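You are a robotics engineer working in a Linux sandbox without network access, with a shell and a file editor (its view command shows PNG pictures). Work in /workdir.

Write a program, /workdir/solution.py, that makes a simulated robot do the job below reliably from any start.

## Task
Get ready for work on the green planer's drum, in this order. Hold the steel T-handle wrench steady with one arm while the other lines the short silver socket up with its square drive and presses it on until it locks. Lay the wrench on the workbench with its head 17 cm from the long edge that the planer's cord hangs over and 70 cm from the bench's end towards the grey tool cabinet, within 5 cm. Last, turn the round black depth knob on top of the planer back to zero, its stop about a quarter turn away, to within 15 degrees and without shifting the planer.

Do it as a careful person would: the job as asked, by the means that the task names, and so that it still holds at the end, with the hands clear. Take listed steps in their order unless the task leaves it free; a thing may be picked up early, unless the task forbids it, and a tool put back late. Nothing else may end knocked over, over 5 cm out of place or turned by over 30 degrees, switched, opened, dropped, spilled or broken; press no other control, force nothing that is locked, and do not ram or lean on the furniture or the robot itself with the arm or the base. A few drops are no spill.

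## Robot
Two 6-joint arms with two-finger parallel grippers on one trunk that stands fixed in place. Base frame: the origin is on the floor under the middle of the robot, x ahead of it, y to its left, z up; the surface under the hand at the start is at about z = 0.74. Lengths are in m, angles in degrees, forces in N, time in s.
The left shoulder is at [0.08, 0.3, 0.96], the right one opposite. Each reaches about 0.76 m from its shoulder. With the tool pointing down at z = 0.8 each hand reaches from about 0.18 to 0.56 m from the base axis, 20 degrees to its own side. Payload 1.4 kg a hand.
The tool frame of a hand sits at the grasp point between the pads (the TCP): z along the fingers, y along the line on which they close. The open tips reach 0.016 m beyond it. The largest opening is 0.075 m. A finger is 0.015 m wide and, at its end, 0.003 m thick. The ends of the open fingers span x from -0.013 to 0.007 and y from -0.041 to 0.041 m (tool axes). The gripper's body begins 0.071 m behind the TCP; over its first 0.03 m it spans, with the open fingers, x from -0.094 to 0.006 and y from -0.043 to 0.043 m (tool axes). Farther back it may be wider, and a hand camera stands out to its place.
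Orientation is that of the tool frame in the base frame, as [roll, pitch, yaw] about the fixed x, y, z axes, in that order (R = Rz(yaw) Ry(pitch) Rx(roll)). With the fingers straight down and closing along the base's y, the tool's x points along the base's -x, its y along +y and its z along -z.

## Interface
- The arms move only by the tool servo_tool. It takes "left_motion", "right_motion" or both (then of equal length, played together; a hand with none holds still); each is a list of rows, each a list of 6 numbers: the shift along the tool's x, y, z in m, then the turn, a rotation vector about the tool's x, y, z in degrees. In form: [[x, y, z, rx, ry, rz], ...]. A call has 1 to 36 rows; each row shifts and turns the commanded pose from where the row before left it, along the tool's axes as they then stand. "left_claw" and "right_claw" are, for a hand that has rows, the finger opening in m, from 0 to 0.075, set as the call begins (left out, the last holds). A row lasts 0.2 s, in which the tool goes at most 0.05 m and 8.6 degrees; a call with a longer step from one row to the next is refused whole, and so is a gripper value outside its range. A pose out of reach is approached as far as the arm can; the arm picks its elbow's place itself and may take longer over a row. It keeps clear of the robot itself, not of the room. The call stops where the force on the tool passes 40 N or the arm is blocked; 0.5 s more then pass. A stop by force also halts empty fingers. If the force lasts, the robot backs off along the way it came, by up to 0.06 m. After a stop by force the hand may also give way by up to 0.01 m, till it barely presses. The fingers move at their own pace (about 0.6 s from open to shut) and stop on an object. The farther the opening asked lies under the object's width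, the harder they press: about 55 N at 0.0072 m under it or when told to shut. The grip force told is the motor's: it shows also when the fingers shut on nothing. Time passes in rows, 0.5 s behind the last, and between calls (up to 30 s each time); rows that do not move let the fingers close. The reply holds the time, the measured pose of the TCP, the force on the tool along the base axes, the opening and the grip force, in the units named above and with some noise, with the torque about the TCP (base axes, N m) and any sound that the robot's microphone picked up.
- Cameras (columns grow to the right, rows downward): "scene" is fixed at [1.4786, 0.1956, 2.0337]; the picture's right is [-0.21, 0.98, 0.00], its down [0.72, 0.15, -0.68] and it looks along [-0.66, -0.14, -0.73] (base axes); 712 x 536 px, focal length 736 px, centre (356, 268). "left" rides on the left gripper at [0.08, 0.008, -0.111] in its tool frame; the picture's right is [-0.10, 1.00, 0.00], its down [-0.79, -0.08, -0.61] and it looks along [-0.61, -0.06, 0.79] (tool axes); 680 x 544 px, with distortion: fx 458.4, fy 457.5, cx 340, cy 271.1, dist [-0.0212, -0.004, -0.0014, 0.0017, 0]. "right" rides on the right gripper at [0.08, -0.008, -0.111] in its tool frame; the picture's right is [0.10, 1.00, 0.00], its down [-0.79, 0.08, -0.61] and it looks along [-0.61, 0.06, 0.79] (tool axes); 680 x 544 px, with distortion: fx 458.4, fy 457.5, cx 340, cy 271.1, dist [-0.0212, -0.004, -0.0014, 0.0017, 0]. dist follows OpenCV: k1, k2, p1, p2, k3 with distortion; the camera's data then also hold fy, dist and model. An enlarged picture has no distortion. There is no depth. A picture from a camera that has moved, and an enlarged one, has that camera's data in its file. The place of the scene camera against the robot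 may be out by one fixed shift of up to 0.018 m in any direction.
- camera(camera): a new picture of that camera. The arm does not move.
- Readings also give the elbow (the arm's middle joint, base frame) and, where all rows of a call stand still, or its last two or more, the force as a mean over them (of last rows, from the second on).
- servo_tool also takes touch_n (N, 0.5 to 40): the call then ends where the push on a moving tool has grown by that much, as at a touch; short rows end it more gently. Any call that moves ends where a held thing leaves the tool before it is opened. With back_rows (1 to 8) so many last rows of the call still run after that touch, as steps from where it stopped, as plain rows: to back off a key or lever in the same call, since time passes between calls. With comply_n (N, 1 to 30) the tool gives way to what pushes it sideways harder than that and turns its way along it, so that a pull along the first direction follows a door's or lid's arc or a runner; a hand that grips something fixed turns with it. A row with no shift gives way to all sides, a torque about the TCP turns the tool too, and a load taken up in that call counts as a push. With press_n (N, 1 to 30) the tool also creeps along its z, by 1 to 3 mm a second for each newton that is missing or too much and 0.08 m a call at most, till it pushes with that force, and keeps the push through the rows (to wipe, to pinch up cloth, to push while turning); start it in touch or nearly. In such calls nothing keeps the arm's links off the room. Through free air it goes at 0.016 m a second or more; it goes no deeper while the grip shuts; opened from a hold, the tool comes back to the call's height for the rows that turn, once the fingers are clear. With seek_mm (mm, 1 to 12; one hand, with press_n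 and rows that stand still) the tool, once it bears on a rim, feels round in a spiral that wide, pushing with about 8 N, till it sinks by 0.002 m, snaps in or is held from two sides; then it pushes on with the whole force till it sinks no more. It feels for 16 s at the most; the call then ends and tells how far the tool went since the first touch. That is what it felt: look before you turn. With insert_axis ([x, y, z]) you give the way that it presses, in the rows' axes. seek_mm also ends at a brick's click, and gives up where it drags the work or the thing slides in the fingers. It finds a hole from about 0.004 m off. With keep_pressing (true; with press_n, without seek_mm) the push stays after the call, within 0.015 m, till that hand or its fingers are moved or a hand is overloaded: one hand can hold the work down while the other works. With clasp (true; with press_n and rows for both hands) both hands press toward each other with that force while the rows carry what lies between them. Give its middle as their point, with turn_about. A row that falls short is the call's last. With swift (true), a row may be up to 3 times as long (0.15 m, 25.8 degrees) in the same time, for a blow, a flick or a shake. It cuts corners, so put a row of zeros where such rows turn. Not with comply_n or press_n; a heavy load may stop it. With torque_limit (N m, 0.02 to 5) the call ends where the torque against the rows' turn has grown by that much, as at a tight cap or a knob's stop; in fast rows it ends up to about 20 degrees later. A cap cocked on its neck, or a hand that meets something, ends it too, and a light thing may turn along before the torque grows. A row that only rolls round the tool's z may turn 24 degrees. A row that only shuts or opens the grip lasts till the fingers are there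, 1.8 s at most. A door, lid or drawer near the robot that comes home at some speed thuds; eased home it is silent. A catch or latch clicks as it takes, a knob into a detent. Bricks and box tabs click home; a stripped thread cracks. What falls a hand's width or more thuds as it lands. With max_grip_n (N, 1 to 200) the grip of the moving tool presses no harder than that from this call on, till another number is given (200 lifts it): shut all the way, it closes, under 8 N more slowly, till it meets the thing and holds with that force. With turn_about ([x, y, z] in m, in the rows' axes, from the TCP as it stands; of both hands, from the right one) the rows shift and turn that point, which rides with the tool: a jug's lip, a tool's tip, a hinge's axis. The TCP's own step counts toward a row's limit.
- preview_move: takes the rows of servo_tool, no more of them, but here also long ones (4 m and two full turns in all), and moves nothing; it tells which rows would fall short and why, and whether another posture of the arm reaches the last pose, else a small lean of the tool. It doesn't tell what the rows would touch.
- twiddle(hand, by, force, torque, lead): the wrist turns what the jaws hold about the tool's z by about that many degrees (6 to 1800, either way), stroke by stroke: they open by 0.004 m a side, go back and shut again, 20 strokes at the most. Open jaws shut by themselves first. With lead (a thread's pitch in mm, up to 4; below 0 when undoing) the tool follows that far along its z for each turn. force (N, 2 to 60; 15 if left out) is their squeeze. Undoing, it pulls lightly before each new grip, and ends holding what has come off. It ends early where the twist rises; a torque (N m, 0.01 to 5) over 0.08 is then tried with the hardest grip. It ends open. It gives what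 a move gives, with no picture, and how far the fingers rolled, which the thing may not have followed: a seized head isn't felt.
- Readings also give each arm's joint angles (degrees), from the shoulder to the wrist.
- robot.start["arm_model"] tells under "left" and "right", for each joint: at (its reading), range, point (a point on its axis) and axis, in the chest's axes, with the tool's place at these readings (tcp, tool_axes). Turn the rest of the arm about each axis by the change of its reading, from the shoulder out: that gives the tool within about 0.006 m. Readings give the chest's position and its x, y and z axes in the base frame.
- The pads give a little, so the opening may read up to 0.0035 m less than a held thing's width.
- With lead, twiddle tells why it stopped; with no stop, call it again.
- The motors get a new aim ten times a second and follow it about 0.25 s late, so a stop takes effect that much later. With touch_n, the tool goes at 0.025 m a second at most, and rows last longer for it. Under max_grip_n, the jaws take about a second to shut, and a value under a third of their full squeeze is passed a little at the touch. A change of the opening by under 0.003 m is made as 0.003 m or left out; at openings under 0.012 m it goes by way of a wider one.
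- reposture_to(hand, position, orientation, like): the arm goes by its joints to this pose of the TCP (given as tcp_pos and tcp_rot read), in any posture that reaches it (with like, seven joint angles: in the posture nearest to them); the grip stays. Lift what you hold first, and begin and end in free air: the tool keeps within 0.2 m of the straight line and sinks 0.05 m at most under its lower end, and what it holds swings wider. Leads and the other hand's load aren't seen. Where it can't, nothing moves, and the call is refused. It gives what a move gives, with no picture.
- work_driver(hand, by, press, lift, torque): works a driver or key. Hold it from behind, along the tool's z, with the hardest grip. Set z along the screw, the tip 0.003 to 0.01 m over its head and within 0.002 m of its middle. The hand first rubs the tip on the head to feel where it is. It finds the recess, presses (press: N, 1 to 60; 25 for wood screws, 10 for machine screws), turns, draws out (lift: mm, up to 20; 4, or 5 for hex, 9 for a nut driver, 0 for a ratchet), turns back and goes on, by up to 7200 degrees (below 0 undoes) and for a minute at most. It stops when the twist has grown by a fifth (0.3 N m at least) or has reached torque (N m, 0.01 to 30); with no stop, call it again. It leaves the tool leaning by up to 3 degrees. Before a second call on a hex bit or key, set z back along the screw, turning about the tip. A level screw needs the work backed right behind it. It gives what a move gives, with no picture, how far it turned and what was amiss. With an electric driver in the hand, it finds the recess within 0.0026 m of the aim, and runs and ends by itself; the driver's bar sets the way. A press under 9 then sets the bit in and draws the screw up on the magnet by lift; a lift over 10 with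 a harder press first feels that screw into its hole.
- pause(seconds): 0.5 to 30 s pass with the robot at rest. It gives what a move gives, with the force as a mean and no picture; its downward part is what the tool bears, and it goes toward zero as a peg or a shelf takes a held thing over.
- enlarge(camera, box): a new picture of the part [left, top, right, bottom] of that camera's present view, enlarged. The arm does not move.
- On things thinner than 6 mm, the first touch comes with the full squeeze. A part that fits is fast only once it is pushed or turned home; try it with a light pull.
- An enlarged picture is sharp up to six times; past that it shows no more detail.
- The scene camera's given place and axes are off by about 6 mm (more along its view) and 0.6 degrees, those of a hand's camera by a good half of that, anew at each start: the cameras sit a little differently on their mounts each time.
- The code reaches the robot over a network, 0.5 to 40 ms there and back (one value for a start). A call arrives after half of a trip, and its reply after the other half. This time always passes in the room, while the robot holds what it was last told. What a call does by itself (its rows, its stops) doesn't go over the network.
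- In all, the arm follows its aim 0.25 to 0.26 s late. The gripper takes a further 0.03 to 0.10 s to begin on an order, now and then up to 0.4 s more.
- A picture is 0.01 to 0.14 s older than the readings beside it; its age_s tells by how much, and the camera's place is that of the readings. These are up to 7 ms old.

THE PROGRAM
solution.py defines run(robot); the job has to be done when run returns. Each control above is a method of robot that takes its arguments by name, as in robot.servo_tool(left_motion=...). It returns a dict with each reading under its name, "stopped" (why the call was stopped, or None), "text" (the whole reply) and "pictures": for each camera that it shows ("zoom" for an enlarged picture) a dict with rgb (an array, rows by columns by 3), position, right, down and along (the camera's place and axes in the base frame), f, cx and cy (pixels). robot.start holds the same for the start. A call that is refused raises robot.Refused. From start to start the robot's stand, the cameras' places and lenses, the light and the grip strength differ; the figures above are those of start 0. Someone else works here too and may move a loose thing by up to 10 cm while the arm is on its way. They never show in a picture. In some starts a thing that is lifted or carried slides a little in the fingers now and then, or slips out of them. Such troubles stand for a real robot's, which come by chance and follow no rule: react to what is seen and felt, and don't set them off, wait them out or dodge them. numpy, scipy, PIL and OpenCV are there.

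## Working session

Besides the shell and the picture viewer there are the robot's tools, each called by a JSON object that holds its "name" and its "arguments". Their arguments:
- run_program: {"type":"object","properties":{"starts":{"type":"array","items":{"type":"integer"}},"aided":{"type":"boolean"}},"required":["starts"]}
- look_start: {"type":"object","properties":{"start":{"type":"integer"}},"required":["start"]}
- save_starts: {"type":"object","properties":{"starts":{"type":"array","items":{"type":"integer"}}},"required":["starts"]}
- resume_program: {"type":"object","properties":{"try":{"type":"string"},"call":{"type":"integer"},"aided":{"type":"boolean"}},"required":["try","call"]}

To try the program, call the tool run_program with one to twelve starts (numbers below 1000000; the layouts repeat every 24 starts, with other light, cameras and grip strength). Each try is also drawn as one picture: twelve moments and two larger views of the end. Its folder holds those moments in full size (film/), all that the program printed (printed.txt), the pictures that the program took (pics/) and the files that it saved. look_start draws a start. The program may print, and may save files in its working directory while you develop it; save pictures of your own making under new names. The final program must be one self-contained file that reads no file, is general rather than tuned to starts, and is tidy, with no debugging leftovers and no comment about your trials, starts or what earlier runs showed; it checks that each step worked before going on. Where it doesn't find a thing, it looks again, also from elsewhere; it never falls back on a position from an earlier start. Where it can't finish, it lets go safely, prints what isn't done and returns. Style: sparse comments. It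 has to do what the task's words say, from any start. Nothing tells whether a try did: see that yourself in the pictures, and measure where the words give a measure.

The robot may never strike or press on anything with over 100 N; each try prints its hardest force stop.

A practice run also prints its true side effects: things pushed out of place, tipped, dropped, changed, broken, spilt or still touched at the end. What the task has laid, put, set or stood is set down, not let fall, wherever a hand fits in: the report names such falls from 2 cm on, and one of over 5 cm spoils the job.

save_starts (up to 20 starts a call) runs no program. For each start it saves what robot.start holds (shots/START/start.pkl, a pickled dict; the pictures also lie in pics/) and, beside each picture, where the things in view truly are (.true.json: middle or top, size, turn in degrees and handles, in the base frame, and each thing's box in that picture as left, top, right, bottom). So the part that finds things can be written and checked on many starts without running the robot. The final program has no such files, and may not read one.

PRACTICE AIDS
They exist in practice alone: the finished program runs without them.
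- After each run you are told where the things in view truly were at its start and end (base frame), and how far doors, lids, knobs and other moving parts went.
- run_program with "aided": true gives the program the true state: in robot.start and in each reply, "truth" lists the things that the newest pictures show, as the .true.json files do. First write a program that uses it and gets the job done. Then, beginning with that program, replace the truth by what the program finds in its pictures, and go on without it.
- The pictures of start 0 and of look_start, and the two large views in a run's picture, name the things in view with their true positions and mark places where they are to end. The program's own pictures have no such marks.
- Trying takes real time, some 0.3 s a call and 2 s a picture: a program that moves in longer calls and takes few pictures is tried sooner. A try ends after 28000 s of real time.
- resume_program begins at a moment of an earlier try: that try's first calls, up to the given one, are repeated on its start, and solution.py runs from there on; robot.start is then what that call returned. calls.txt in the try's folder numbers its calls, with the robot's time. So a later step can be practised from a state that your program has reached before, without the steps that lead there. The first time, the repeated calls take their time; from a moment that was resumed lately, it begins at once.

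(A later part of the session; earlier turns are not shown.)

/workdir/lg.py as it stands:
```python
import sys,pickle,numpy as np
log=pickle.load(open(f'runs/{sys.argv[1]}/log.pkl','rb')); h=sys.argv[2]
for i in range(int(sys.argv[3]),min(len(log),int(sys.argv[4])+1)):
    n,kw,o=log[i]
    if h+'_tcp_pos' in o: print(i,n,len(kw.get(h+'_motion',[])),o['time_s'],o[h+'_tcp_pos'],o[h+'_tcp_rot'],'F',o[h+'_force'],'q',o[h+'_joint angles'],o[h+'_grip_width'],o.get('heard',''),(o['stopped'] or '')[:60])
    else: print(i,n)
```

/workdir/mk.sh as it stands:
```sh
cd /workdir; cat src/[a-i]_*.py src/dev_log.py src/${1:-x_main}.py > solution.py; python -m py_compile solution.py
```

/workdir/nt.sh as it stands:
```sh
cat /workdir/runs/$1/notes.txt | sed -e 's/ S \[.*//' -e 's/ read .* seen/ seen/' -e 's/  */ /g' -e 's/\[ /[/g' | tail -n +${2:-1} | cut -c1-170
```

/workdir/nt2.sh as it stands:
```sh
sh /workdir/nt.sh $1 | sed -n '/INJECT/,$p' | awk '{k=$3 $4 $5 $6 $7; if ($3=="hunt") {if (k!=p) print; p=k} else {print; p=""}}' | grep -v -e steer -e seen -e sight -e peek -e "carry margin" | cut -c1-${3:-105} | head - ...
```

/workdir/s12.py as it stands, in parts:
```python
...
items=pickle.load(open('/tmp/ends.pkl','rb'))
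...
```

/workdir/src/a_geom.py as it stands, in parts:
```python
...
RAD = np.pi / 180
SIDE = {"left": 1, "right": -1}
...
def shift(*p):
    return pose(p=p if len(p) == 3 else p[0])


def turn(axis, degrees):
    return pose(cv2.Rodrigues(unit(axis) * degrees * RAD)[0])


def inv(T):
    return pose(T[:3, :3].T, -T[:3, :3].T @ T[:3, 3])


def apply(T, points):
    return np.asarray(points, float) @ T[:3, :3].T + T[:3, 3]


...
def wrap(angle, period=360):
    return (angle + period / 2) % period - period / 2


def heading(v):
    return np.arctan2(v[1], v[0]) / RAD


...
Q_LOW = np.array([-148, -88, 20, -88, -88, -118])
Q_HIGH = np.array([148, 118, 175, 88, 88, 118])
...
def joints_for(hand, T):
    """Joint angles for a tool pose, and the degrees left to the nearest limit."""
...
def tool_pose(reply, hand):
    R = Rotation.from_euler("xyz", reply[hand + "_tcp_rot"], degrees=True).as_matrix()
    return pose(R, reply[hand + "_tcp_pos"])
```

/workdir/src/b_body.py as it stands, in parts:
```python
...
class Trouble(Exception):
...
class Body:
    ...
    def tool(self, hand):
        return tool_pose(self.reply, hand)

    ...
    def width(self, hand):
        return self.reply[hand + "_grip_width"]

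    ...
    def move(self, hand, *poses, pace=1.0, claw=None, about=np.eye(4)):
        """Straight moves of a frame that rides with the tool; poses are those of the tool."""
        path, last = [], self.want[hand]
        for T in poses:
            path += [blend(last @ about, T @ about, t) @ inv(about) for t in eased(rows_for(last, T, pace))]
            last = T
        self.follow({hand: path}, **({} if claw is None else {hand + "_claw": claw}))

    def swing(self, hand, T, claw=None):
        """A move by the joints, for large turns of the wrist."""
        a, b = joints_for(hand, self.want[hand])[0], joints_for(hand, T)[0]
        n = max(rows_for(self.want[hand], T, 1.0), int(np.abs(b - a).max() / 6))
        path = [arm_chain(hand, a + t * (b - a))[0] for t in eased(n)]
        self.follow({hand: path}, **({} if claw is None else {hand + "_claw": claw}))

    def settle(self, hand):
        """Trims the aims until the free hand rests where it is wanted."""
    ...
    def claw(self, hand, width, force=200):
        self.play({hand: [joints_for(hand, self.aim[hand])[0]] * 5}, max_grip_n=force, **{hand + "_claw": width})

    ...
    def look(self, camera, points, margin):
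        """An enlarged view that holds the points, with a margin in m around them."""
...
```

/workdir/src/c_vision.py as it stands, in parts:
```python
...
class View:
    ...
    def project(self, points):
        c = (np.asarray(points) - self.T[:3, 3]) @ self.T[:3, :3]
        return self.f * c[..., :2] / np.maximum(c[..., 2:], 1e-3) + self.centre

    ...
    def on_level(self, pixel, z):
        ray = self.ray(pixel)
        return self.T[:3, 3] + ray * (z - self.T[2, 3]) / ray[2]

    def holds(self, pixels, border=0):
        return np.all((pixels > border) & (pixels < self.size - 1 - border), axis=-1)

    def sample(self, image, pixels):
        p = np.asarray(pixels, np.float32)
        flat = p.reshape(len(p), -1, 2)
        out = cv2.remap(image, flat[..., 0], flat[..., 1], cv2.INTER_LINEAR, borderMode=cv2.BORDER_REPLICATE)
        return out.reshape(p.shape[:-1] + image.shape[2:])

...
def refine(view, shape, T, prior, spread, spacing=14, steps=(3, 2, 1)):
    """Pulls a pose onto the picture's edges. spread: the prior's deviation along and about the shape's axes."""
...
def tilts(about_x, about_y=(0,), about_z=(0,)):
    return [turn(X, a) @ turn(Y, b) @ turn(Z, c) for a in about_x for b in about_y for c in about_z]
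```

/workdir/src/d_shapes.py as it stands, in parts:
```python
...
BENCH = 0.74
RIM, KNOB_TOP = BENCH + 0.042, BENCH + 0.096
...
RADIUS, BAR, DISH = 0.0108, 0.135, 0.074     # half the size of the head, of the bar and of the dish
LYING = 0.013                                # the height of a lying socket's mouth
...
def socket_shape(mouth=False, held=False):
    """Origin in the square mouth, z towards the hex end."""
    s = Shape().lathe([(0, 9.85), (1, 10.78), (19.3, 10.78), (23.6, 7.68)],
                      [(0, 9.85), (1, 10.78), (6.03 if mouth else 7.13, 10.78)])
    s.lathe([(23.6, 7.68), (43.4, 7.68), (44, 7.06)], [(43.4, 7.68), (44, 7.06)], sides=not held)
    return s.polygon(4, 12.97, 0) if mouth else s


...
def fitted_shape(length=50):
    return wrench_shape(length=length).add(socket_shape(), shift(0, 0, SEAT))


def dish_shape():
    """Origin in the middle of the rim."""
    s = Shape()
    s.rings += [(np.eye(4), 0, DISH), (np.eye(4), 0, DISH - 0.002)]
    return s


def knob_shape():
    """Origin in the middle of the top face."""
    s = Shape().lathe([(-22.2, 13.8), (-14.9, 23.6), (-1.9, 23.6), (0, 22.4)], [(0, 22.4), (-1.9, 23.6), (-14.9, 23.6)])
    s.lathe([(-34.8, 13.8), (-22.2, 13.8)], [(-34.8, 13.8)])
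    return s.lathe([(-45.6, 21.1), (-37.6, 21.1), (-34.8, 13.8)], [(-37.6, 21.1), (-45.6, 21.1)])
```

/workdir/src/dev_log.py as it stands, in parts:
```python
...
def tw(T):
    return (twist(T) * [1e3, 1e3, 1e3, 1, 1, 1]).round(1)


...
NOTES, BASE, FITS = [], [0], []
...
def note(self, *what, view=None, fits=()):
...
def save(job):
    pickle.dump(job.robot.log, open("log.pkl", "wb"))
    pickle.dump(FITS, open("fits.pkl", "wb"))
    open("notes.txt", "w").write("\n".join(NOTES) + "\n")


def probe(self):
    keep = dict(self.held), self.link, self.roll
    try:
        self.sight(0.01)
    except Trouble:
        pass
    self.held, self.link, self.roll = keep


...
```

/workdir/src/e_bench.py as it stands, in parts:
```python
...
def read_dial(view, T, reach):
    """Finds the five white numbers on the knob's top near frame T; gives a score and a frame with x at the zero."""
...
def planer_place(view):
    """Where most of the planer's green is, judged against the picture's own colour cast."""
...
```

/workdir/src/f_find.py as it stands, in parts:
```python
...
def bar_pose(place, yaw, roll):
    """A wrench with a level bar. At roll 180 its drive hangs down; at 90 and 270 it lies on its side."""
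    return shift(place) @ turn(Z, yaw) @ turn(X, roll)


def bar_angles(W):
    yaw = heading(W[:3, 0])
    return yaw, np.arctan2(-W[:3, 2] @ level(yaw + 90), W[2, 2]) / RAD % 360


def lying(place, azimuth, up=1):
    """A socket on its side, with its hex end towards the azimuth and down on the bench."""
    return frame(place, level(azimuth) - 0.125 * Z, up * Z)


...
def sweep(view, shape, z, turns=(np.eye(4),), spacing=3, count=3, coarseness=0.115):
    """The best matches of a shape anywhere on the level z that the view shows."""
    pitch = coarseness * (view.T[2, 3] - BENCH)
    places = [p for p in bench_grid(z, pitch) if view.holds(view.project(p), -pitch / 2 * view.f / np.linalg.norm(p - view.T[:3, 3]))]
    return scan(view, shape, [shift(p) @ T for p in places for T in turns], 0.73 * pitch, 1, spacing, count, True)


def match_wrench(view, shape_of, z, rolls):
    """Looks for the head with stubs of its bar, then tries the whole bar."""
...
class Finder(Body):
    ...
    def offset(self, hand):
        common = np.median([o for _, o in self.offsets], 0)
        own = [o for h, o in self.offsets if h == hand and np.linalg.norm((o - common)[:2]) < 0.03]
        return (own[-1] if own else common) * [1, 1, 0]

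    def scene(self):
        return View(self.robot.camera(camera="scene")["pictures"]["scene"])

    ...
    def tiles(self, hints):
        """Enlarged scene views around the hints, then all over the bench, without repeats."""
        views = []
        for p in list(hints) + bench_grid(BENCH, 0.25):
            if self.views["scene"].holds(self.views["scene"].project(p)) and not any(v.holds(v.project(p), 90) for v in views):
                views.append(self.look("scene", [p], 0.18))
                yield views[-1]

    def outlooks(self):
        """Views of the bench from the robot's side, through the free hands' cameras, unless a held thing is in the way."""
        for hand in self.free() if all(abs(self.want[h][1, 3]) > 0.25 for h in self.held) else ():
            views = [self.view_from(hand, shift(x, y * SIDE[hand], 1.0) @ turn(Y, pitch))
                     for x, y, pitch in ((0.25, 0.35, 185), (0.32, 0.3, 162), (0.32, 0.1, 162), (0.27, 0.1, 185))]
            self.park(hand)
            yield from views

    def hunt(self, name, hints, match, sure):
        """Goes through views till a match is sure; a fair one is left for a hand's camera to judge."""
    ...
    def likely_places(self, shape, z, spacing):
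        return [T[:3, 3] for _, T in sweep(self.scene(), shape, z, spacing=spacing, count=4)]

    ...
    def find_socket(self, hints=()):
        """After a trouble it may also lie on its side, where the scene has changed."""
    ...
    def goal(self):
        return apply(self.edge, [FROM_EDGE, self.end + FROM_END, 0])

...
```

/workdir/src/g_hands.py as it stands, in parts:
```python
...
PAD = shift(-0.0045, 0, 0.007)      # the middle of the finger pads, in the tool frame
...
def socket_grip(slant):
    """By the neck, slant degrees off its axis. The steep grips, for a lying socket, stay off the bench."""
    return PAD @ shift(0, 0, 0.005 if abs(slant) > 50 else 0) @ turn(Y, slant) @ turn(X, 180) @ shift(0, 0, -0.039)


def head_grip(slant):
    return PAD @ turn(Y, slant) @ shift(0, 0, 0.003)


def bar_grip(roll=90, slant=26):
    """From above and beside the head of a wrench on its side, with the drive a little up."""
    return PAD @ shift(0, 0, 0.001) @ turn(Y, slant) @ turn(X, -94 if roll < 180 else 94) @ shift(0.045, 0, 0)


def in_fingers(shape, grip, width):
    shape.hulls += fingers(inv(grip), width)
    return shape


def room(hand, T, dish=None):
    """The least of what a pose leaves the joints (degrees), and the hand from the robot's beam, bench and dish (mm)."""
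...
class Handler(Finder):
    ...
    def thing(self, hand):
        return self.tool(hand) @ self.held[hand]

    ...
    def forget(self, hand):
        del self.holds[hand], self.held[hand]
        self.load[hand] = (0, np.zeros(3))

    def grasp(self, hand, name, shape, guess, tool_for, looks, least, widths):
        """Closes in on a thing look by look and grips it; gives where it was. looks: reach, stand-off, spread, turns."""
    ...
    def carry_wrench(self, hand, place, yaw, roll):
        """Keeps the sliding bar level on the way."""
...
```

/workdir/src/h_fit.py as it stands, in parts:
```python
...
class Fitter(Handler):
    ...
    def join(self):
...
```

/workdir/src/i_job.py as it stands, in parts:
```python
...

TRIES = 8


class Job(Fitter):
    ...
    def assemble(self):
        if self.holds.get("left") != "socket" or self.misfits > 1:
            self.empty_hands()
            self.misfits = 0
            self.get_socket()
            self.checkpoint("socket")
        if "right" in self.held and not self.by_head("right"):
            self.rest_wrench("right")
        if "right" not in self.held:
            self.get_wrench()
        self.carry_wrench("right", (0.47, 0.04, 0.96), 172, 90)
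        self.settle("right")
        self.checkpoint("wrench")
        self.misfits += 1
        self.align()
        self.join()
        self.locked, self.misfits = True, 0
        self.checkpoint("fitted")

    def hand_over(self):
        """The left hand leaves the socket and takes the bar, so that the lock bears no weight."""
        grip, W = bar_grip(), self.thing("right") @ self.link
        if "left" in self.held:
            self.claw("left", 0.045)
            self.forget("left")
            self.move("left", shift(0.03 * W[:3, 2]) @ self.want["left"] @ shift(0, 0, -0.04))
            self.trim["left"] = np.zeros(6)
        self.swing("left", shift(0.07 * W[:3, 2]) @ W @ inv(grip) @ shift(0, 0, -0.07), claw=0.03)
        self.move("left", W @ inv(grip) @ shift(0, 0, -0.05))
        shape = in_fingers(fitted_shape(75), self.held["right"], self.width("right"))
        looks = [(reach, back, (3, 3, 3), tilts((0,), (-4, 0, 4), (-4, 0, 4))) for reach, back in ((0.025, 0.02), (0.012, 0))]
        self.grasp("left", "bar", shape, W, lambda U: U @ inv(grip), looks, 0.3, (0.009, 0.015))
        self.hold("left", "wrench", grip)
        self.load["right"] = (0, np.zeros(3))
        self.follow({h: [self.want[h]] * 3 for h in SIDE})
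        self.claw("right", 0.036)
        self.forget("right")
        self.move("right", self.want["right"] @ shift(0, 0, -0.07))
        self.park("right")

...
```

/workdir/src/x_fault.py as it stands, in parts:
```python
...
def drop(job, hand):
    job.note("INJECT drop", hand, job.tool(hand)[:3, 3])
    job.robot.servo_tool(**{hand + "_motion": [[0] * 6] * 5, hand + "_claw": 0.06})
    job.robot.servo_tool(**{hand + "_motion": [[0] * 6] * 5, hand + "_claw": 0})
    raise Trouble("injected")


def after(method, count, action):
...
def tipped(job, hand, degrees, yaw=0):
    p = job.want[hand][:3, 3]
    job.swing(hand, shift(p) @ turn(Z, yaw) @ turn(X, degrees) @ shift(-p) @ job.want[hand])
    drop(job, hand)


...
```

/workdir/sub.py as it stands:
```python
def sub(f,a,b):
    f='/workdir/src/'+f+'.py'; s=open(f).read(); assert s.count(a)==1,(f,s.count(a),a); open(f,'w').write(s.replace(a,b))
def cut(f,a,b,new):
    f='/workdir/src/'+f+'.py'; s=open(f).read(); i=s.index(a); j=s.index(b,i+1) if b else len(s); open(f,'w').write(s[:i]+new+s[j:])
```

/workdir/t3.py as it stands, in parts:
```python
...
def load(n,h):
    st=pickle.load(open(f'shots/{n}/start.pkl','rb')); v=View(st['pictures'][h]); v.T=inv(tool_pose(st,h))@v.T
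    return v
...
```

View /workdir/view/a.png

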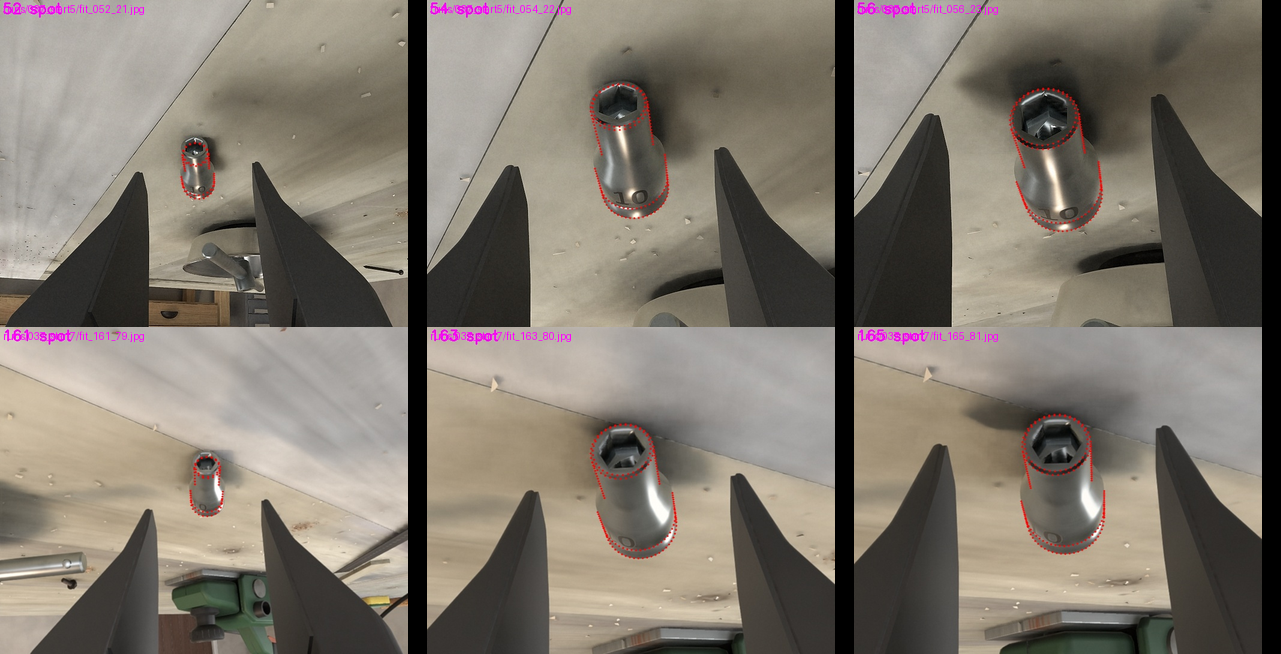

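```bash
cd /workdir; python - <<'EOF'
from sub import sub, cut
cut('g_hands','def socket_grip(','def head_grip','''def socket_grip(slant):
    """By the neck, slant degrees off its axis. The steep grips, for a lying socket, stay off the bench."""
    short, height = (0.006, 0.034) if abs(slant) > 50 else (0, 0.039)
    return PAD @ shift(0, 0, short) @ turn(Y, slant) @ turn(X, 180) @ shift(0, 0, -height)


''')
sub('g_hands','''T @ shift(0, 0, -back))
            self.settle(hand)
''','''T @ shift(0, 0, -back))
            if back or T[2, 3] > BENCH + 0.03:
                self.settle(hand)
            else:  # give way where the fingertips have met the bench
                self.move(hand, shift(0, 0, max(self.tool(hand)[2, 3] - T[2, 3], 0)) @ T)
''')
sub('g_hands','0.37, (0.012, 0.017))','0.4 if standing else 0.3, (0.012, 0.017))')
sub('g_hands','np.clip(slant, -48, 48)','np.clip(slant, -46, 46)')
sub('g_hands','''        azimuths = (120, 90, 150, -135, 75) if abs(slant) > 80 else sorted(range(-180, 180, 15), key=lambda a: abs(a + 60 * SIDE[hand]))
''','''        azimuths = sorted(range(-180, 180, 15), key=lambda a: abs(wrap(a - (120 if abs(slant) > 80 else -60 * SIDE[hand]))))
''')
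sub('g_hands','''        self.doubts.clear()
        self.lost.pop(name, None)
''','''        self.doubts.clear()
''')
sub('g_hands','''    def forget(self, hand):
        del self.holds[hand], self.held[hand]
''','''    def forget(self, hand):
        self.last[self.holds[hand]] = (self.thing(hand)[:3, 3] - self.offset(hand)) * [1, 1, 0] + BENCH * Z
        del self.holds[hand], self.held[hand]
''')
sub('i_job','''            self.lost[self.holds[hand]] = self.thing(hand)[:3, 3] * [1, 1, 0] + BENCH * Z
''','')
sub('i_job','S = self.find_socket([place - self.offset(hand)])','S = self.find_socket()')
sub('f_find','self.doubts, self.lost,','self.doubts, self.last,')
cut('f_find','    def hunt(','    def likely_places','''    def hunt(self, name, guess, match, sure):
        """Goes through views, from where the thing last was, till a match is sure or all are seen."""
        hints, most = ([self.last[name]], 1) if name in self.last else (guess(), 0.1)
        found = [(0, None)]
        for view in chain(self.tiles(hints), self.outlooks()):
            for score, T in match(view):
                far = min((np.linalg.norm((T[:3, 3] - p)[:2]) for p in hints), default=0)
                doubts = sum(np.linalg.norm(T[:3, 3] - p) < 0.03 for p in self.doubts)
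                if (inv(self.edge) @ T)[0, 3] > 0:
                    found.append((score - min(1.5 * far ** 2, most) - 0.03 * doubts, T))
            score, T = max(found, key=lambda f: f[0])
            self.note("hunt", name, score, None if T is None else tw(T), view=view)
            if score > sure:
                break
        if score < 0.75 * sure:
            raise Trouble(f"the {name} was not found")
        if score > sure:
            self.last[name] = T[:3, 3]
        return T

''')
cut('f_find','    def find_socket(','    def survey','''    def find_socket(self):
        """After a trouble it may also lie on its side, where the scene has changed."""
        def match(view):
            yield from sweep(view, shape, BENCH)
            for score, S in sweep(view, shape, BENCH + LYING, [lying(0 * Z, a) for a in range(0, 360, 12)], count=6) if self.upset else ():
                fit = refine(view, shape, S, S, [0.003] * 3 + [5, 2, 0.01], 4, (2, 1))
                changed = view.sample(changes, self.views["scene"].project(apply(S, [0.02 * Z])))[0]
                yield (score + fit.score) / 2 - 0.18 + 0.13 * changed, S

        shape, changes = socket_shape(), self.changes() if self.upset else None
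        return self.hunt("socket", lambda: self.likely_places(shape, BENCH, 2), match, 0.36)

    def find_wrench(self):
        def match(view):
            fallen = match_wrench(view, wrench_shape, BENCH + RADIUS, (90, 270)) if self.upset else []
            return match_wrench(view, wrench_shape, RIM + 0.006, (160, 180, 200)) + fallen

        return self.hunt("wrench", lambda: self.likely_places(dish_shape(), RIM, 4), match, 0.39)

    def find_fitted(self):
        return self.hunt("wrench", list, lambda view: match_wrench(view, fitted_shape, BENCH + RADIUS, (90, 270)), 0.37)

    def find_dish(self):
        shape = dish_shape()
        return self.hunt("dish", lambda: self.likely_places(shape, RIM, 4), lambda view: sweep(view, shape, RIM), 0.3)[:3, 3]

    def find_dial(self):
        """The depth knob's top, with x at its zero."""
        rough = self.hunt("depth knob", lambda: [planer_place(self.scene())],
                          lambda view: [read_dial(view, shift(view.on_level(view.size / 2, KNOB_TOP)), 0.24)], 2.0)[:3, 3]
        view = self.look("scene", [rough], 0.05)
        score, dial = read_dial(view, shift(rough), 0.02)
        self.note("dial", score, dial[:3, 3], heading(dial[:3, 0]), view=view, fits=[(knob_shape(), dial)])
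        if score < 1.7:
            raise Trouble("the depth knob's dial was not seen")
        return dial

''')
sub('i_job','dial = self.find_dial(dial[:3, 3])','dial = self.find_dial()')
EOF
grep -h "hunt depth" runs/03[047]_*/notes.txt | awk '{printf "%s ", $6}'; grep -h " dial " runs/03[047]_*/notes.txt | awk '{printf "%s ", $4}'
cat > faults.txt <<'EOF'
["after('take_socket', 1, lambda j, o: tipped(j, 'right', 35))",
 "after('take_socket', 2, lambda j, o: tipped(j, 'left', 30, 40))",
 "after('take_socket', 1, lambda j, o: drop(j, 'right'))",
 "after('carry_wrench', 1, lambda j, o: drop(j, 'right'))"]
EOF
sh mk.sh x_fault; rm -f fault_count.txt
```

```text
2.36 2.24 2.42 2.39 2.45 2.43 2.46 2.35 2.35 2.42 2.27 2.38 2.34 2.23 2.16 2.13 2.11 2.33 2.28 2.34 2.28 2.45 2.43 2.37 2.35 2.28 2.26 2.28 2.30 2.30 2.35 2.24 2.24 2.46 2.46 2.38 2.40 2.38 2.28 2.40 2.39 2.33 2.29 2.28 2.23 2.27 2.27 2.37 2.39 2.34 2.28 2.25 2.29 2.43 2.39 2.41 
```

```bash
cd /workdir; python - <<'EOF'
from sub import sub, cut
sub('f_find','''            if score > sure:
                break
        if score < 0.75 * sure:
            raise Trouble(f"the {name} was not found")
        if score > sure:
            self.last[name] = T[:3, 3]
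        return T
''','''            if score > sure:
                self.last.setdefault(name, T[:3, 3])
                return T
        if score < 0.75 * sure:
            raise Trouble(f"the {name} was not found")
        return T
''')
sub('f_find','self.hunt("wrench", list, lambda view:','self.hunt("wrench", lambda: [self.goal()], lambda view:')
EOF
sh mk.sh x_fault; rm -f fault_count.txt
```

```text
(no output)
```

{"name": "run_program", "arguments": {"starts": [2,7,5,6], "aided": true}}

```text
start 2: the program ran to its end; ended at 345 s after 153 calls; force stops 0; side effects: none; picture: runs/038_start2/film.png
truly, at the start (base frame, m): sliding t-handle middle [0.493, -0.107, 0.781], turned -45.0 degrees; workbench middle top [0.5, 0.08, 0.74], turned -90.0 degrees; planer depth knob middle [0.583, 0.272, 0.814], turned to 90.0 degrees (shut 0.0, open 240.0); ten millimetre socket middle [0.42, -0.25, 0.762], turned -90.0 degrees; try square middle [0.331, 0.434, 0.744], turned 48.0 degrees; planer front shoe middle [0.583, 0.278, 0.744], slid to 0.0007 (shut 0.0, open 0.002); t-handle bar middle [0.493, -0.104, 0.788], slid to -0.0 (shut 0.115, open -0.111); electric planer middle [0.575, 0.408, 0.813], turned -89.0 degrees; steel parts dish middle [0.5, -0.1, 0.761], turned -90.0 degrees; wax tin lid middle [0.5, -0.6, 0.767], turned -90.0 degrees; wax tin middle [0.5, -0.6, 0.755], turned -90.0 degrees; clamp bolt middle [0.648, 0.099, 0.745], turned -64.0 degrees
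truly, at the end (base frame, m): sliding t-handle middle [0.503, -0.1, 0.806], turned -47.0 degrees; workbench middle top [0.5, 0.08, 0.74], turned -90.0 degrees; planer depth knob middle [0.583, 0.272, 0.814], turned to 89.8 degrees (shut 0.0, open 240.0); try square middle [0.333, 0.436, 0.744], turned 48.0 degrees; t-handle bar middle [0.502, -0.099, 0.813], slid to 0.0001 (shut 0.115, open -0.111); electric planer middle [0.575, 0.408, 0.813], turned -89.0 degrees; ten millimetre socket middle [0.503, -0.1, 0.776], turned -46.0 degrees; planer front shoe middle [0.583, 0.278, 0.744], slid to 0.0007 (shut 0.0, open 0.002); steel parts dish middle [0.5, -0.1, 0.761], turned -90.0 degrees; wax tin lid middle [0.5, -0.6, 0.767], turned -90.0 degrees; wax tin middle [0.5, -0.6, 0.755], turned -90.0 degrees; clamp bolt middle [0.648, 0.099, 0.745], turned -64.0 degrees
truly, parts that move: planer depth knob turns from 0 (shut) to 240 (open) degrees: 90 at the start, 89.8 to 90 on the way, 89.8 at the end; planer front shoe slides from 0 (shut) to 2 (open) mm: 0.7 at the start, 0.7 to 0.7 on the way, 0.7 at the end; t-handle bar slides from 115 (shut) to -111 (open) mm: -0 at the start, -0.5 to 0.1 on the way, 0.1 at the end
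FAULT after('take_socket', 1, lambda j, o: drop(j, 'right'))
While pressing the socket on: injected
While laying the wrench in its place: a pose is out of reach
While laying the wrench in its place: a pose is out of reach
While laying the wrench in its place: a pose is out of reach
While laying the wrench in its place: a pose is out of reach
While laying the wrench in its place: a pose is out of reach
While laying the wrench in its place: a pose is out of reach
While laying the wrench in its place: a pose is out of reach
Not done: laying the wrench in its place; turning the depth knob to zero

start 7: the program ran to its end; ended at 384 s after 180 calls; force stops 0; side effects: none; picture: runs/038_start7/film.png
truly, at the start (base frame, m): sliding t-handle middle [0.543, -0.107, 0.781], turned -45.0 degrees; workbench middle top [0.55, 0.08, 0.74], turned -90.0 degrees; planer depth knob middle [0.631, 0.272, 0.814], turned to 90.0 degrees (shut 0.0, open 240.0); ten millimetre socket middle [0.47, -0.25, 0.762], turned -90.0 degrees; try square middle [0.381, 0.434, 0.744], turned 48.0 degrees; t-handle bar middle [0.543, -0.104, 0.788], slid to -0.0 (shut 0.115, open -0.111); planer front shoe middle [0.631, 0.278, 0.744], slid to 0.0007 (shut 0.0, open 0.002); electric planer middle [0.625, 0.409, 0.813], turned -90.0 degrees; steel parts dish middle [0.55, -0.1, 0.761], turned -90.0 degrees; wax tin lid middle [0.55, -0.6, 0.767], turned -90.0 degrees; wax tin middle [0.55, -0.6, 0.755], turned -90.0 degrees; clamp bolt middle [0.698, 0.099, 0.745], turned -64.0 degrees
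truly, at the end (base frame, m): sliding t-handle middle [0.421, 0.024, 0.751], turned -4.0 degrees; workbench middle top [0.55, 0.08, 0.74], turned -90.0 degrees; planer depth knob middle [0.631, 0.272, 0.814], turned to 0.0 degrees (shut 0.0, open 240.0); try square middle [0.383, 0.436, 0.744], turned 48.0 degrees; ten millimetre socket middle [0.424, 0.054, 0.751], turned 176.0 degrees; electric planer middle [0.624, 0.409, 0.813], turned -90.0 degrees; steel parts dish middle [0.55, -0.1, 0.761], turned -90.0 degrees; planer front shoe middle [0.631, 0.278, 0.744], slid to 0.0 (shut 0.0, open 0.002); t-handle bar middle [0.419, 0.017, 0.751], slid to -0.0 (shut 0.115, open -0.111); wax tin lid middle [0.55, -0.6, 0.767], turned -90.0 degrees; wax tin middle [0.55, -0.6, 0.755], turned -90.0 degrees; clamp bolt middle [0.698, 0.099, 0.745], turned -64.0 degrees
truly, parts that move: planer depth knob turns from 0 (shut) to 240 (open) degrees: 90 at the start, -0 to 90 on the way, 0 at the end; t-handle bar slides from 115 (shut) to -111 (open) mm: -0 at the start, -0.1 to -0 on the way, -0 at the end; planer front shoe slides from 0 (shut) to 2 (open) mm: 0.7 at the start, 0 to 0.7 on the way, 0 at the end
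FAULT after('take_socket', 1, lambda j, o: tipped(j, 'right', 35))
While pressing the socket on: injected

start 5: the program ran to its end; ended at 295 s after 141 calls; force stops 0; side effects: none; picture: runs/038_start5/film.png
truly, at the start (base frame, m): sliding t-handle middle [0.493, -0.107, 0.781], turned -45.0 degrees; workbench middle top [0.5, 0.08, 0.74], turned -90.0 degrees; planer depth knob middle [0.583, 0.272, 0.814], turned to 90.0 degrees (shut 0.0, open 240.0); ten millimetre socket middle [0.42, -0.25, 0.762], turned -90.0 degrees; try square middle [0.331, 0.434, 0.744], turned 48.0 degrees; planer front shoe middle [0.583, 0.278, 0.744], slid to 0.0007 (shut 0.0, open 0.002); electric planer middle [0.575, 0.408, 0.813], turned -89.0 degrees; t-handle bar middle [0.493, -0.104, 0.788], slid to -0.0 (shut 0.115, open -0.111); steel parts dish middle [0.5, -0.1, 0.761], turned -90.0 degrees; wax tin lid middle [0.5, -0.6, 0.767], turned -90.0 degrees; wax tin middle [0.5, -0.6, 0.755], turned -90.0 degrees; clamp bolt middle [0.648, 0.099, 0.745], turned -64.0 degrees
truly, at the end (base frame, m): sliding t-handle middle [0.376, 0.038, 0.751], turned -1.0 degrees; workbench middle top [0.5, 0.08, 0.74], turned -90.0 degrees; planer depth knob middle [0.583, 0.272, 0.814], turned to 0.0 degrees (shut 0.0, open 240.0); try square middle [0.333, 0.435, 0.744], turned 48.0 degrees; electric planer middle [0.575, 0.408, 0.813], turned -89.0 degrees; planer front shoe middle [0.583, 0.278, 0.744], slid to 0.0 (shut 0.0, open 0.002); ten millimetre socket middle [0.376, 0.068, 0.751], turned -1.0 degrees; steel parts dish middle [0.5, -0.1, 0.761], turned -90.0 degrees; t-handle bar middle [0.374, 0.031, 0.751], slid to 0.0001 (shut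 0.115, open -0.111); wax tin lid middle [0.5, -0.6, 0.767], turned -90.0 degrees; wax tin middle [0.5, -0.6, 0.755], turned -90.0 degrees; clamp bolt middle [0.648, 0.099, 0.745], turned -64.0 degrees
truly, parts that move: planer depth knob turns from 0 (shut) to 240 (open) degrees: 90 at the start, -0 to 90 on the way, 0 at the end; planer front shoe slides from 0 (shut) to 2 (open) mm: 0.7 at the start, 0 to 0.7 on the way, 0 at the end; t-handle bar slides from 115 (shut) to -111 (open) mm: -0 at the start, -0.3 to 0.1 on the way, 0.1 at the end; planer drum turns from 0 (shut) to 360 (open) degrees: 3.1 at the start, 3.1 to 3.5 on the way, 3.5 at the end
FAULT after('carry_wrench', 1, lambda j, o: drop(j, 'right'))
While pressing the socket on: injected
While pressing the socket on: socket and drive were not seen together

start 6: the program ran to its end; ended at 390 s after 178 calls; force stops 0; side effects: none; picture: runs/038_start6/film.png
truly, at the start (base frame, m): sliding t-handle middle [0.543, -0.157, 0.781], turned -45.0 degrees; workbench middle top [0.55, 0.03, 0.74], turned -90.0 degrees; planer depth knob middle [0.633, 0.222, 0.814], turned to 90.0 degrees (shut 0.0, open 240.0); ten millimetre socket middle [0.47, -0.3, 0.762], turned -90.0 degrees; try square middle [0.381, 0.384, 0.744], turned 48.0 degrees; t-handle bar middle [0.543, -0.154, 0.788], slid to -0.0 (shut 0.115, open -0.111); steel parts dish middle [0.55, -0.15, 0.761], turned -90.0 degrees; electric planer middle [0.624, 0.358, 0.813], turned -89.0 degrees; planer front shoe middle [0.633, 0.228, 0.744], slid to 0.0007 (shut 0.0, open 0.002); wax tin lid middle [0.55, -0.65, 0.767], turned -90.0 degrees; wax tin middle [0.55, -0.65, 0.755], turned -90.0 degrees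; clamp bolt middle [0.698, 0.049, 0.745], turned -64.0 degrees
truly, at the end (base frame, m): sliding t-handle middle [0.551, -0.15, 0.806], turned -44.0 degrees; workbench middle top [0.55, 0.03, 0.74], turned -90.0 degrees; planer depth knob middle [0.634, 0.222, 0.814], turned to 89.8 degrees (shut 0.0, open 240.0); try square middle [0.384, 0.386, 0.744], turned 48.0 degrees; t-handle bar middle [0.549, -0.148, 0.813], slid to 0.0003 (shut 0.115, open -0.111); ten millimetre socket middle [0.551, -0.15, 0.776], turned 137.0 degrees; steel parts dish middle [0.55, -0.15, 0.761], turned -90.0 degrees; electric planer middle [0.624, 0.358, 0.813], turned -89.0 degrees; planer front shoe middle [0.633, 0.227, 0.744], slid to 0.0007 (shut 0.0, open 0.002); wax tin lid middle [0.55, -0.65, 0.767], turned -90.0 degrees; wax tin middle [0.55, -0.65, 0.755], turned -90.0 degrees
truly, parts that move: planer depth knob turns from 0 (shut) to 240 (open) degrees: 90 at the start, 89.8 to 90 on the way, 89.8 at the end; t-handle bar slides from 115 (shut) to -111 (open) mm: -0 at the start, -0.5 to 0.4 on the way, 0.3 at the end; planer front shoe slides from 0 (shut) to 2 (open) mm: 0.7 at the start, 0.7 to 0.7 on the way, 0.7 at the end; planer drum turns from 0 (shut) to 360 (open) degrees: 3.1 at the start, 3.1 to 3.1 on the way, 3.1 at the end
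FAULT after('take_socket', 2, lambda j, o: tipped(j, 'left', 30, 40))
While pressing the socket on: injected
While laying the wrench in its place: a pose is out of reach
While laying the wrench in its place: a pose is out of reach
While laying the wrench in its place: a pose is out of reach
While laying the wrench in its place: a pose is out of reach
While laying the wrench in its place: a pose is out of reach
While laying the wrench in its place: a pose is out of reach
While laying the wrench in its place: a pose is out of reach
Not done: laying the wrench in its place; turning the depth knob to zero
```

```bash
cd /workdir; for r in 038_start2 038_start6; do echo == $r; sh nt.sh $r | sed -n '/CHECKPOINT fitted/,$p' | head -12 | cut -c1-130; done; for r in 038_start5 038_start7 034_start0 034_start1 034_start37 037_start5 037_start6; do echo == $r;  sh nt.sh $r | sed -n '/CHECKPOINT fitted/,/CHECKPOINT laid/p' | grep -e spot -e margin | cut -c1-100; done; sh nt2.sh 038_start5 14 120
```

```text
== 038_start2
110 229.9 CHECKPOINT fitted
113 240.1 TROUBLE laying the wrench in its place a pose is out of reach
117 250.9 TROUBLE laying the wrench in its place a pose is out of reach
121 262.9 TROUBLE laying the wrench in its place a pose is out of reach
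125 274.1 TROUBLE laying the wrench in its place a pose is out of reach
129 284.9 TROUBLE laying the wrench in its place a pose is out of reach
133 295.7 TROUBLE laying the wrench in its place a pose is out of reach
137 306.9 TROUBLE laying the wrench in its place a pose is out of reach
141 314.2 hunt dish 0.32 [505.9 -76.8 782. 0. 0. 0. ]
141 314.2 carry margin 17.49
149 334.6 down [0.506 -0.094 0.817] -0.02051
== 038_start6
137 285.1 CHECKPOINT fitted
140 294.5 TROUBLE laying the wrench in its place a pose is out of reach
144 304.8 TROUBLE laying the wrench in its place a pose is out of reach
148 315.1 TROUBLE laying the wrench in its place a pose is out of reach
152 325.2 TROUBLE laying the wrench in its place a pose is out of reach
156 335.6 TROUBLE laying the wrench in its place a pose is out of reach
160 346.0 TROUBLE laying the wrench in its place a pose is out of reach
164 356.3 TROUBLE laying the wrench in its place a pose is out of reach
168 363.4 hunt dish 0.46 [531.4 -155.4 782. 0. 0. 0. ]
168 363.4 carry margin 17.46
174 380.2 down [0.552 -0.149 0.813] -0.01651
== 038_start5
 81 172.6 spot left 0.43 [-15.1 1.4 -1.2 1.2 -0.4 1.5]
 83 175.6 spot left 0.43 [1.9 0.1 4.3 -0.1 0.1 -0.5]
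 89 191.2 carry margin 40.55
== 038_start7
115 248.7 spot left 0.49 [-7. 1.1 -2.8 2.7 -0.6 1.1]
117 251.7 spot left 0.55 [0.6 -0.2 2. 0.1 0.1 -0.1]
123 267.5 carry margin 27.54
== 034_start0
 65 146.6 spot left 0.44 [-5.6 2.2 -3.9 2.7 -0.3 -0.2]
 68 151.7 spot left 0.50 [-0.3 1. 2. 0.4 0.2 -0.4]
 74 167.7 carry margin 29.98
== 034_start1
 63 140.5 spot left 0.51 [3.5 -5.4 -3. 0.5 0.1 -0.1]
 68 149.5 spot left 0.52 [-1.5 1.1 1.9 0.1 0.1 -0.3]
 74 166.2 carry margin 22.01
== 034_start37
 67 149.8 spot left 0.46 [-9.4 -8.7 -11.7 3.4 -1.3 2.5]
 69 152.9 spot left 0.46 [0.8 -1. 4.2 -1.1 1.1 -2.1]
 75 168.8 carry margin 38.00
== 037_start5
172 361.3 spot left 0.44 [-17.5 -2.4 -1.7 3.6 -2.8 1.1]
174 364.4 spot left 0.47 [3.8 0.2 4.2 -1.4 0.4 -0.1]
180 381.1 carry margin 35.08
== 037_start6
167 422.0 spot left 0.46 [10.9 -1.9 0.2 1.6 0.1 0.7]
172 430.6 spot left 0.54 [-1.8 2.8 0.6 0.1 0.1 1.1]
178 446.3 carry margin 18.90
 40 86.1 INJECT drop right [0.463 0.034 0.957]
 42 86.1 TROUBLE pressing the socket on injected
 45 95.8 CHECKPOINT wrench
 61 128.3 CHECKPOINT wrench
 72 152.9 caught (1 -1) [-4.644 -2.819 -17.067 0.241 -0.844 -0.59 ]
 76 160.7 CHECKPOINT fitted
 81 172.6 spot left 0.43 [-15.1 1.4 -1.2 1.2 -0.4 1.5]
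 83 175.6 spot left 0.43 [1.9 0.1 4.3 -0.1 0.1 -0.5]
 85 179.9 bar width 0.0117 [1.5 0.1 -0.2 -0. 0.1 -0.1]
 96 206.2 down [0.376 0.02 0.759] -0.006317
101 215.9 hunt wrench 0.53 [385.8 52.4 750.8 2.2 126.3 126.3]
101 215.9 laid [0.075 -5.024 10.8 ] snap
101 215.9 CHECKPOINT laid
103 215.9 hunt depth knob 2.37 [589.7 289.9 836. 0. 0. 180. ]
```

```bash
cd /workdir; cat > w3.py <<'EOF'
exec(open('dev.py').read()); exec(open('src/f_find.py').read()); exec(open('src/g_hands.py').read())
Ws=[]
for f in sorted(glob.glob('runs/0[23]*/state_fitted.pkl')):
    if f<'runs/029': continue
    try: s=pickle.load(open(f,'rb'))
    except Exception as e: print(f,e); continue
    W=tool_pose(s['reply'],'right')@s['held']['right']@s['link']; Ws.append(W); g=bar_grip()
    P=[shift(0.07*W[:3,2])@W@inv(g)@shift(0,0,-.07),W@inv(g)@shift(0,0,-.05),W@inv(g)]
    print(f[5:20].ljust(16),W[:3,3].round(3),np.round(bar_angles(W)),'pitch %.0f'%(np.arcsin(W[2,0])/RAD),[round(joints_for('left',T)[1]) for T in P],joints_for('left',P[1])[0].round())
pickle.dump(Ws,open('/tmp/Ws.pkl','wb'))
EOF
OMP_NUM_THREADS=1 python w3.py
```

```text
029_start1234/s  [0.47 0.03 0.94] [172.  90.] pitch 0 [23, 19, 26] [-33.  43.  43.  69.  -7. -24.]
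029_start35/sta  [0.45 0.04 0.98] [174.  89.] pitch -8 [30, 29, 36] [-36.  26.  63.  59. -14. -26.]
029_start37/sta  [0.47 0.04 0.96] [169.  93.] pitch -2 [27, 26, 33] [-30.  34.  55.  62.  -3. -21.]
029_start41/sta  [0.46 0.03 0.96] [173.  90.] pitch -5 [30, 28, 35] [-34.  32.  59.  60. -10. -25.]
029_start43/sta  [0.47 0.04 0.96] [173.  91.] pitch -6 [35, 33, 40] [-33.  29.  64.  55. -10. -24.]
029_start70707/  [0.48 0.03 0.95] [173.  91.] pitch 3 [17, 10, 17] [-31.  50.  30.  77.  -5. -24.]
030_start101/st  [0.46 0.04 0.96] [169.  88.] pitch -5 [29, 28, 35] [-34.  32.  59.  60. -10. -21.]
030_start123456  [0.47 0.04 0.95] [172.  92.] pitch -2 [29, 27, 33] [-31.  37.  54.  61.  -6. -23.]
030_start2002/s  [0.47 0.03 0.95] [172.  90.] pitch 0 [20, 16, 22] [-33.  45.  37.  72.  -7. -23.]
030_start30303/  [0.47 0.03 0.95] [173.  88.] pitch -4 [27, 25, 32] [-35.  37.  52.  63. -12. -25.]
030_start404040  [0.48 0.04 0.95] [173.  94.] pitch 2 [22, 19, 26] [-30.  43.  43.  69.  -3. -24.]
030_start555/st  [0.48 0.03 0.95] [173.  90.] pitch 2 [15, 6, 15] [-31.  51.  26.  80.  -6. -24.]
030_start6161/s  [0.46 0.03 0.96] [173.  90.] pitch -6 [33, 31, 38] [-34.  29.  63.  57. -11. -25.]
030_start77777/  [0.46 0.04 0.96] [172.  90.] pitch -4 [29, 28, 35] [-33.  31.  60.  60.  -9. -24.]
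030_start808/st  [0.49 0.04 0.94] [171.  93.] pitch 6 [4, -18, -12] [-28.  60.  14.  86.  -1. -21.]
030_start999001  [0.47 0.04 0.97] [173.  90.] pitch 1 [15, 9, 19] [-31.  47.  30.  79.  -7. -24.]
034_start0/stat  [0.47 0.03 0.95] [172.  93.] pitch 1 [24, 21, 28] [-31.  42.  45.  67.  -4. -24.]
034_start1/stat  [0.47 0.04 0.97] [173.  91.] pitch 3 [12, 6, 17] [-31.  49.  26.  82.  -5. -24.]
034_start37/sta  [0.47 0.04 0.96] [172.  93.] pitch -4 [31, 30, 36] [-31.  32.  60.  58.  -5. -23.]
035_start3/stat  [0.48 0.04 0.95] [172.  92.] pitch 3 [16, 8, 15] [-30.  51.  28.  78.  -4. -23.]
035_start4/stat  [0.48 0.04 0.95] [171.  92.] pitch 2 [21, 18, 24] [-30.  44.  40.  70.  -3. -22.]
037_start5/stat  [0.46 0.04 0.96] [172.  86.] pitch -7 [30, 29, 36] [-36.  31.  60.  59. -14. -24.]
037_start6/stat  [0.48 0.04 0.95] [173.  91.] pitch 3 [15, 3, 13] [-29.  54.  23.  81.  -4. -23.]
038_start2/stat  [0.48 0.04 0.95] [173.  90.] pitch 4 [12, -8, 10] [-30.  58.  14.  87.  -5. -23.]
038_start5/stat  [0.46 0.04 0.96] [171.  87.] pitch -10 [38, 37, 43] [-36.  26.  69.  51. -15. -23.]
038_start6/stat  [0.48 0.04 0.95] [173.  92.] pitch 4 [12, -8, 10] [-29.  58.  14.  86.  -2. -22.]
038_start7/stat  [0.47 0.04 0.96] [173.  89.] pitch -1 [23, 20, 28] [-32.  39.  47.  68.  -8. -24.]
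```

```bash
cd /workdir; cat > w4.py <<'EOF'
exec(open('dev.py').read()); exec(open('src/f_find.py').read()); exec(open('src/g_hands.py').read())
Ws=pickle.load(open('/tmp/Ws.pkl','rb')); g=bar_grip()
W0=bar_pose((0.47,0.04,0.96),172,90)
errs=[inv(W0)@W for W in Ws]+[shift(-0.02,0.02,-0.01)@turn(Z,s*12)@turn(X,t) for s in (-1,1) for t in (-6,6)]
for place in ((0.47,0.04,0.96),(0.44,0.06,0.94),(0.43,0.08,0.93),(0.42,0.06,0.92),(0.41,0.08,0.93),(0.42,0.10,0.92),(0.40,0.06,0.93)):
    B=bar_pose(place,172,90); m=[]
    for E in errs:
        W=B@E; P=[shift(0.07*W[:3,2])@W@inv(g)@shift(0,0,-.07),W@inv(g)@shift(0,0,-.05),W@inv(g)]
        m.append(min(room('left',T) for T in P))
    r=[round(min(room('right',B@inv(head_grip(s))@shift(0,0,-b)) for b in (0,0.07))) for s in (25,35,45)]
    print(place,'left min real %.0f, extreme'%min(m[:-4]),np.round(m[-4:]),'right',r,joints_for('right',B@inv(head_grip(25)))[0].round())
EOF
OMP_NUM_THREADS=1 python w4.py; grep -h "room" src/*.py | head -3
```

```text
(0.47, 0.04, 0.96) left min real -18, extreme [ 28.  39. -81. -58.] right [9, 5, 3] [ 26.  37. 124. -71. -31.  90.]
(0.44, 0.06, 0.94) left min real 22, extreme [ 38.  48. -40. -17.] right [1, -3, -5] [ 31.  39. 129. -77. -26.  90.]
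(0.43, 0.08, 0.93) left min real 27, extreme [ 43.  51. -18.   7.] right [-2, -5, -7] [ 34.  41. 128. -79. -23.  90.]
(0.42, 0.06, 0.92) left min real 30, extreme [ 44.  53. -15.  11.] right [-7, -12, -14] [ 32.  42. 133. -84. -25.  90.]
(0.41, 0.08, 0.93) left min real 29, extreme [43. 51. -2. 12.] right [-5, -8, -9] [ 36.  39. 132. -82. -21.  90.]
(0.42, 0.1, 0.92) left min real 31, extreme [46. 53.  3. 14.] right [-4, -7, -8] [ 38.  44. 127. -80. -19.  90.]
(0.4, 0.06, 0.93) left min real 29, extreme [42. 51. -5. 12.] right [-8, -12, -14] [ 34.  38. 137. -85. -23.  90.]
def room(hand, T, dish=None):
    """The first choice that leaves enough room, else the one that leaves most. goals gives its hand and tool poses."""
    def least_room(choice):
```

```bash
cd /workdir; cat > w4.py <<'EOF'
exec(open('dev.py').read()); exec(open('src/f_find.py').read()); exec(open('src/g_hands.py').read())
import itertools
Ws=pickle.load(open('/tmp/Ws.pkl','rb')); g=bar_grip()
W0=bar_pose((0.47,0.04,0.96),172,90)
errs=[inv(W0)@W for W in Ws]; errs=[errs[i] for i in (14,24,23,1,0)]+[shift(-0.02,0.0,-0.01)@turn(Z,s*10)@turn(X,t) for s in (-1,1) for t in (-5,5)]
res=[]
for x,y,z,yaw in itertools.product((0.38,0.41,0.44,0.47),(0.04,0.08,0.12,0.16),(0.9,0.93,0.96,0.99),(142,152,162,172)):
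    B=bar_pose((x,y,z),yaw,90); m=[]
    r=min(room('right',B@inv(head_grip(s))@shift(0,0,-b)) for b in (0,0.07) for s in (25,45))
    if r<3: continue
    for E in errs:
        W=B@E; P=[shift(0.07*W[:3,2])@W@inv(g)@shift(0,0,-.07),W@inv(g)@shift(0,0,-.05),W@inv(g)]
        m.append(min(room('left',T) for T in P))
    res.append((round(min(min(m),r+8)),round(min(m[:5])),round(min(m)),round(r),x,y,z,yaw))
for r in sorted(res)[::-1][:14]: print(r)
import collections
print(collections.Counter(round(np.arctan2(*(inv(PAD)@pickle.load(open(f,'rb'))['held']['right'])[[0,2],2])/RAD/5)*5 for f in glob.glob('runs/03*/state_wrench.pkl')))
EOF
OMP_NUM_THREADS=1 python w4.py
```

```text
(12, 27, 12, 5, 0.44, 0.16, 0.93, 172)
(12, 25, 12, 7, 0.38, 0.16, 0.96, 172)
(11, 25, 11, 3, 0.47, 0.16, 0.9, 162)
(11, 23, 11, 6, 0.38, 0.16, 0.96, 162)
(10, 23, 10, 5, 0.44, 0.16, 0.93, 162)
(9, 19, 9, 7, 0.38, 0.16, 0.96, 152)
(8, 23, 8, 9, 0.41, 0.16, 0.96, 172)
(7, 20, 7, 9, 0.41, 0.16, 0.96, 162)
(7, 18, 7, 5, 0.41, 0.16, 0.93, 142)
(6, 23, 6, 5, 0.41, 0.12, 0.96, 172)
(5, 18, 5, 5, 0.44, 0.16, 0.93, 152)
(5, 15, 5, 9, 0.38, 0.16, 0.96, 142)
(4, 20, 4, 5, 0.41, 0.12, 0.96, 162)
(4, 18, 4, 15, 0.38, 0.16, 0.99, 172)
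Counter({25: 23})
```

```bash
cd /workdir; python - <<'EOF'
from sub import sub, cut
cut('i_job','    def hand_over(','        self.grasp("left", "bar"','''    def hand_over(self):
        """The left hand leaves the socket and takes the bar, so that the lock bears no weight."""
        grip, W = bar_grip(), self.thing("right") @ self.link
        if "left" in self.held:
            self.claw("left", 0.045)
            self.forget("left")
            self.move("left", shift(0.03 * W[:3, 2]) @ self.want["left"] @ shift(0, 0, -0.04))
            self.trim["left"] = np.zeros(6)
        nearer = shift(HANDING - apply(self.want["right"], self.held["right"][:3, 3]))
        self.swing("left", shift(0.04 * W[:3, 2]) @ nearer @ W @ inv(grip) @ shift(0, 0, -0.075), claw=0.03)
        self.move("right", nearer @ self.want["right"], pace=0.7)
        W = self.thing("right") @ self.link
        self.move("left", W @ inv(grip) @ shift(0, 0, -0.05))
        shape = in_fingers(fitted_shape(75), self.held["right"], self.width("right"))
        looks = [(reach, back, (3, 3, 3), tilts((0,), (-4, 0, 4), (-4, 0, 4))) for reach, back in ((0.03, 0.02), (0.012, 0))]
''')
sub('i_job','TRIES = 8\n','TRIES = 8\nFITTING, HANDING = np.array([0.47, 0.04, 0.96]), np.array([0.42, 0.125, 0.96])\n')
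sub('i_job','self.carry_wrench("right", (0.47, 0.04, 0.96), 172, 90)','self.carry_wrench("right", FITTING, 172, 90)')
s=open('src/dev_log.py').read()
s=s.replace('''def probe(self):''','''import sys
MARGINS, plain_follow = {}, Job.follow


def follow(self, paths, *a, **k):
    names, f = [], sys._getframe(1)
    while f:
        names.append(f.f_code.co_name)
        f = f.f_back
    names = [n for n in names[:names.index("run")] if n not in ("move", "swing", "settle", "steer", "wrapped", "lower", "grasp")]
    for h, path in paths.items():
        key = (".".join(names[1::-1]), h)
        q = min((joints_for(h, T) for T in path), key=lambda r: r[1])
        MARGINS[key] = min(MARGINS.get(key, (99, 0)), (q[1], int(np.minimum(q[0] - Q_LOW, Q_HIGH - q[0]).argmin()) + 1))
    return plain_follow(self, paths, *a, **k)


Job.follow = follow


def probe(self):''').replace('''    pickle.dump(FITS,''','''    pickle.dump(MARGINS, open("margins.pkl", "wb"))
    pickle.dump(FITS,''')
open('src/dev_log.py','w').write(s)
EOF
cat > mg.py <<'EOF'
import pickle,glob,sys,collections
M=collections.defaultdict(list)
for p in sys.argv[1:]:
    for f in sorted(glob.glob(f'runs/{p}/margins.pkl')):
        for k,v in pickle.load(open(f,'rb')).items(): M[k].append(v)
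for k,v in sorted(M.items(),key=lambda kv:min(kv[1])):
    if min(v)[0]<16: print(*k,'joint',min(v)[1],*['%.0f'%a for a,_ in sorted(v)[:12]])
EOF
sed -i 's/^    return plain_follow/    return plain_follow/' src/dev_log.py; sh mk.sh
```

```text
(no output)
```

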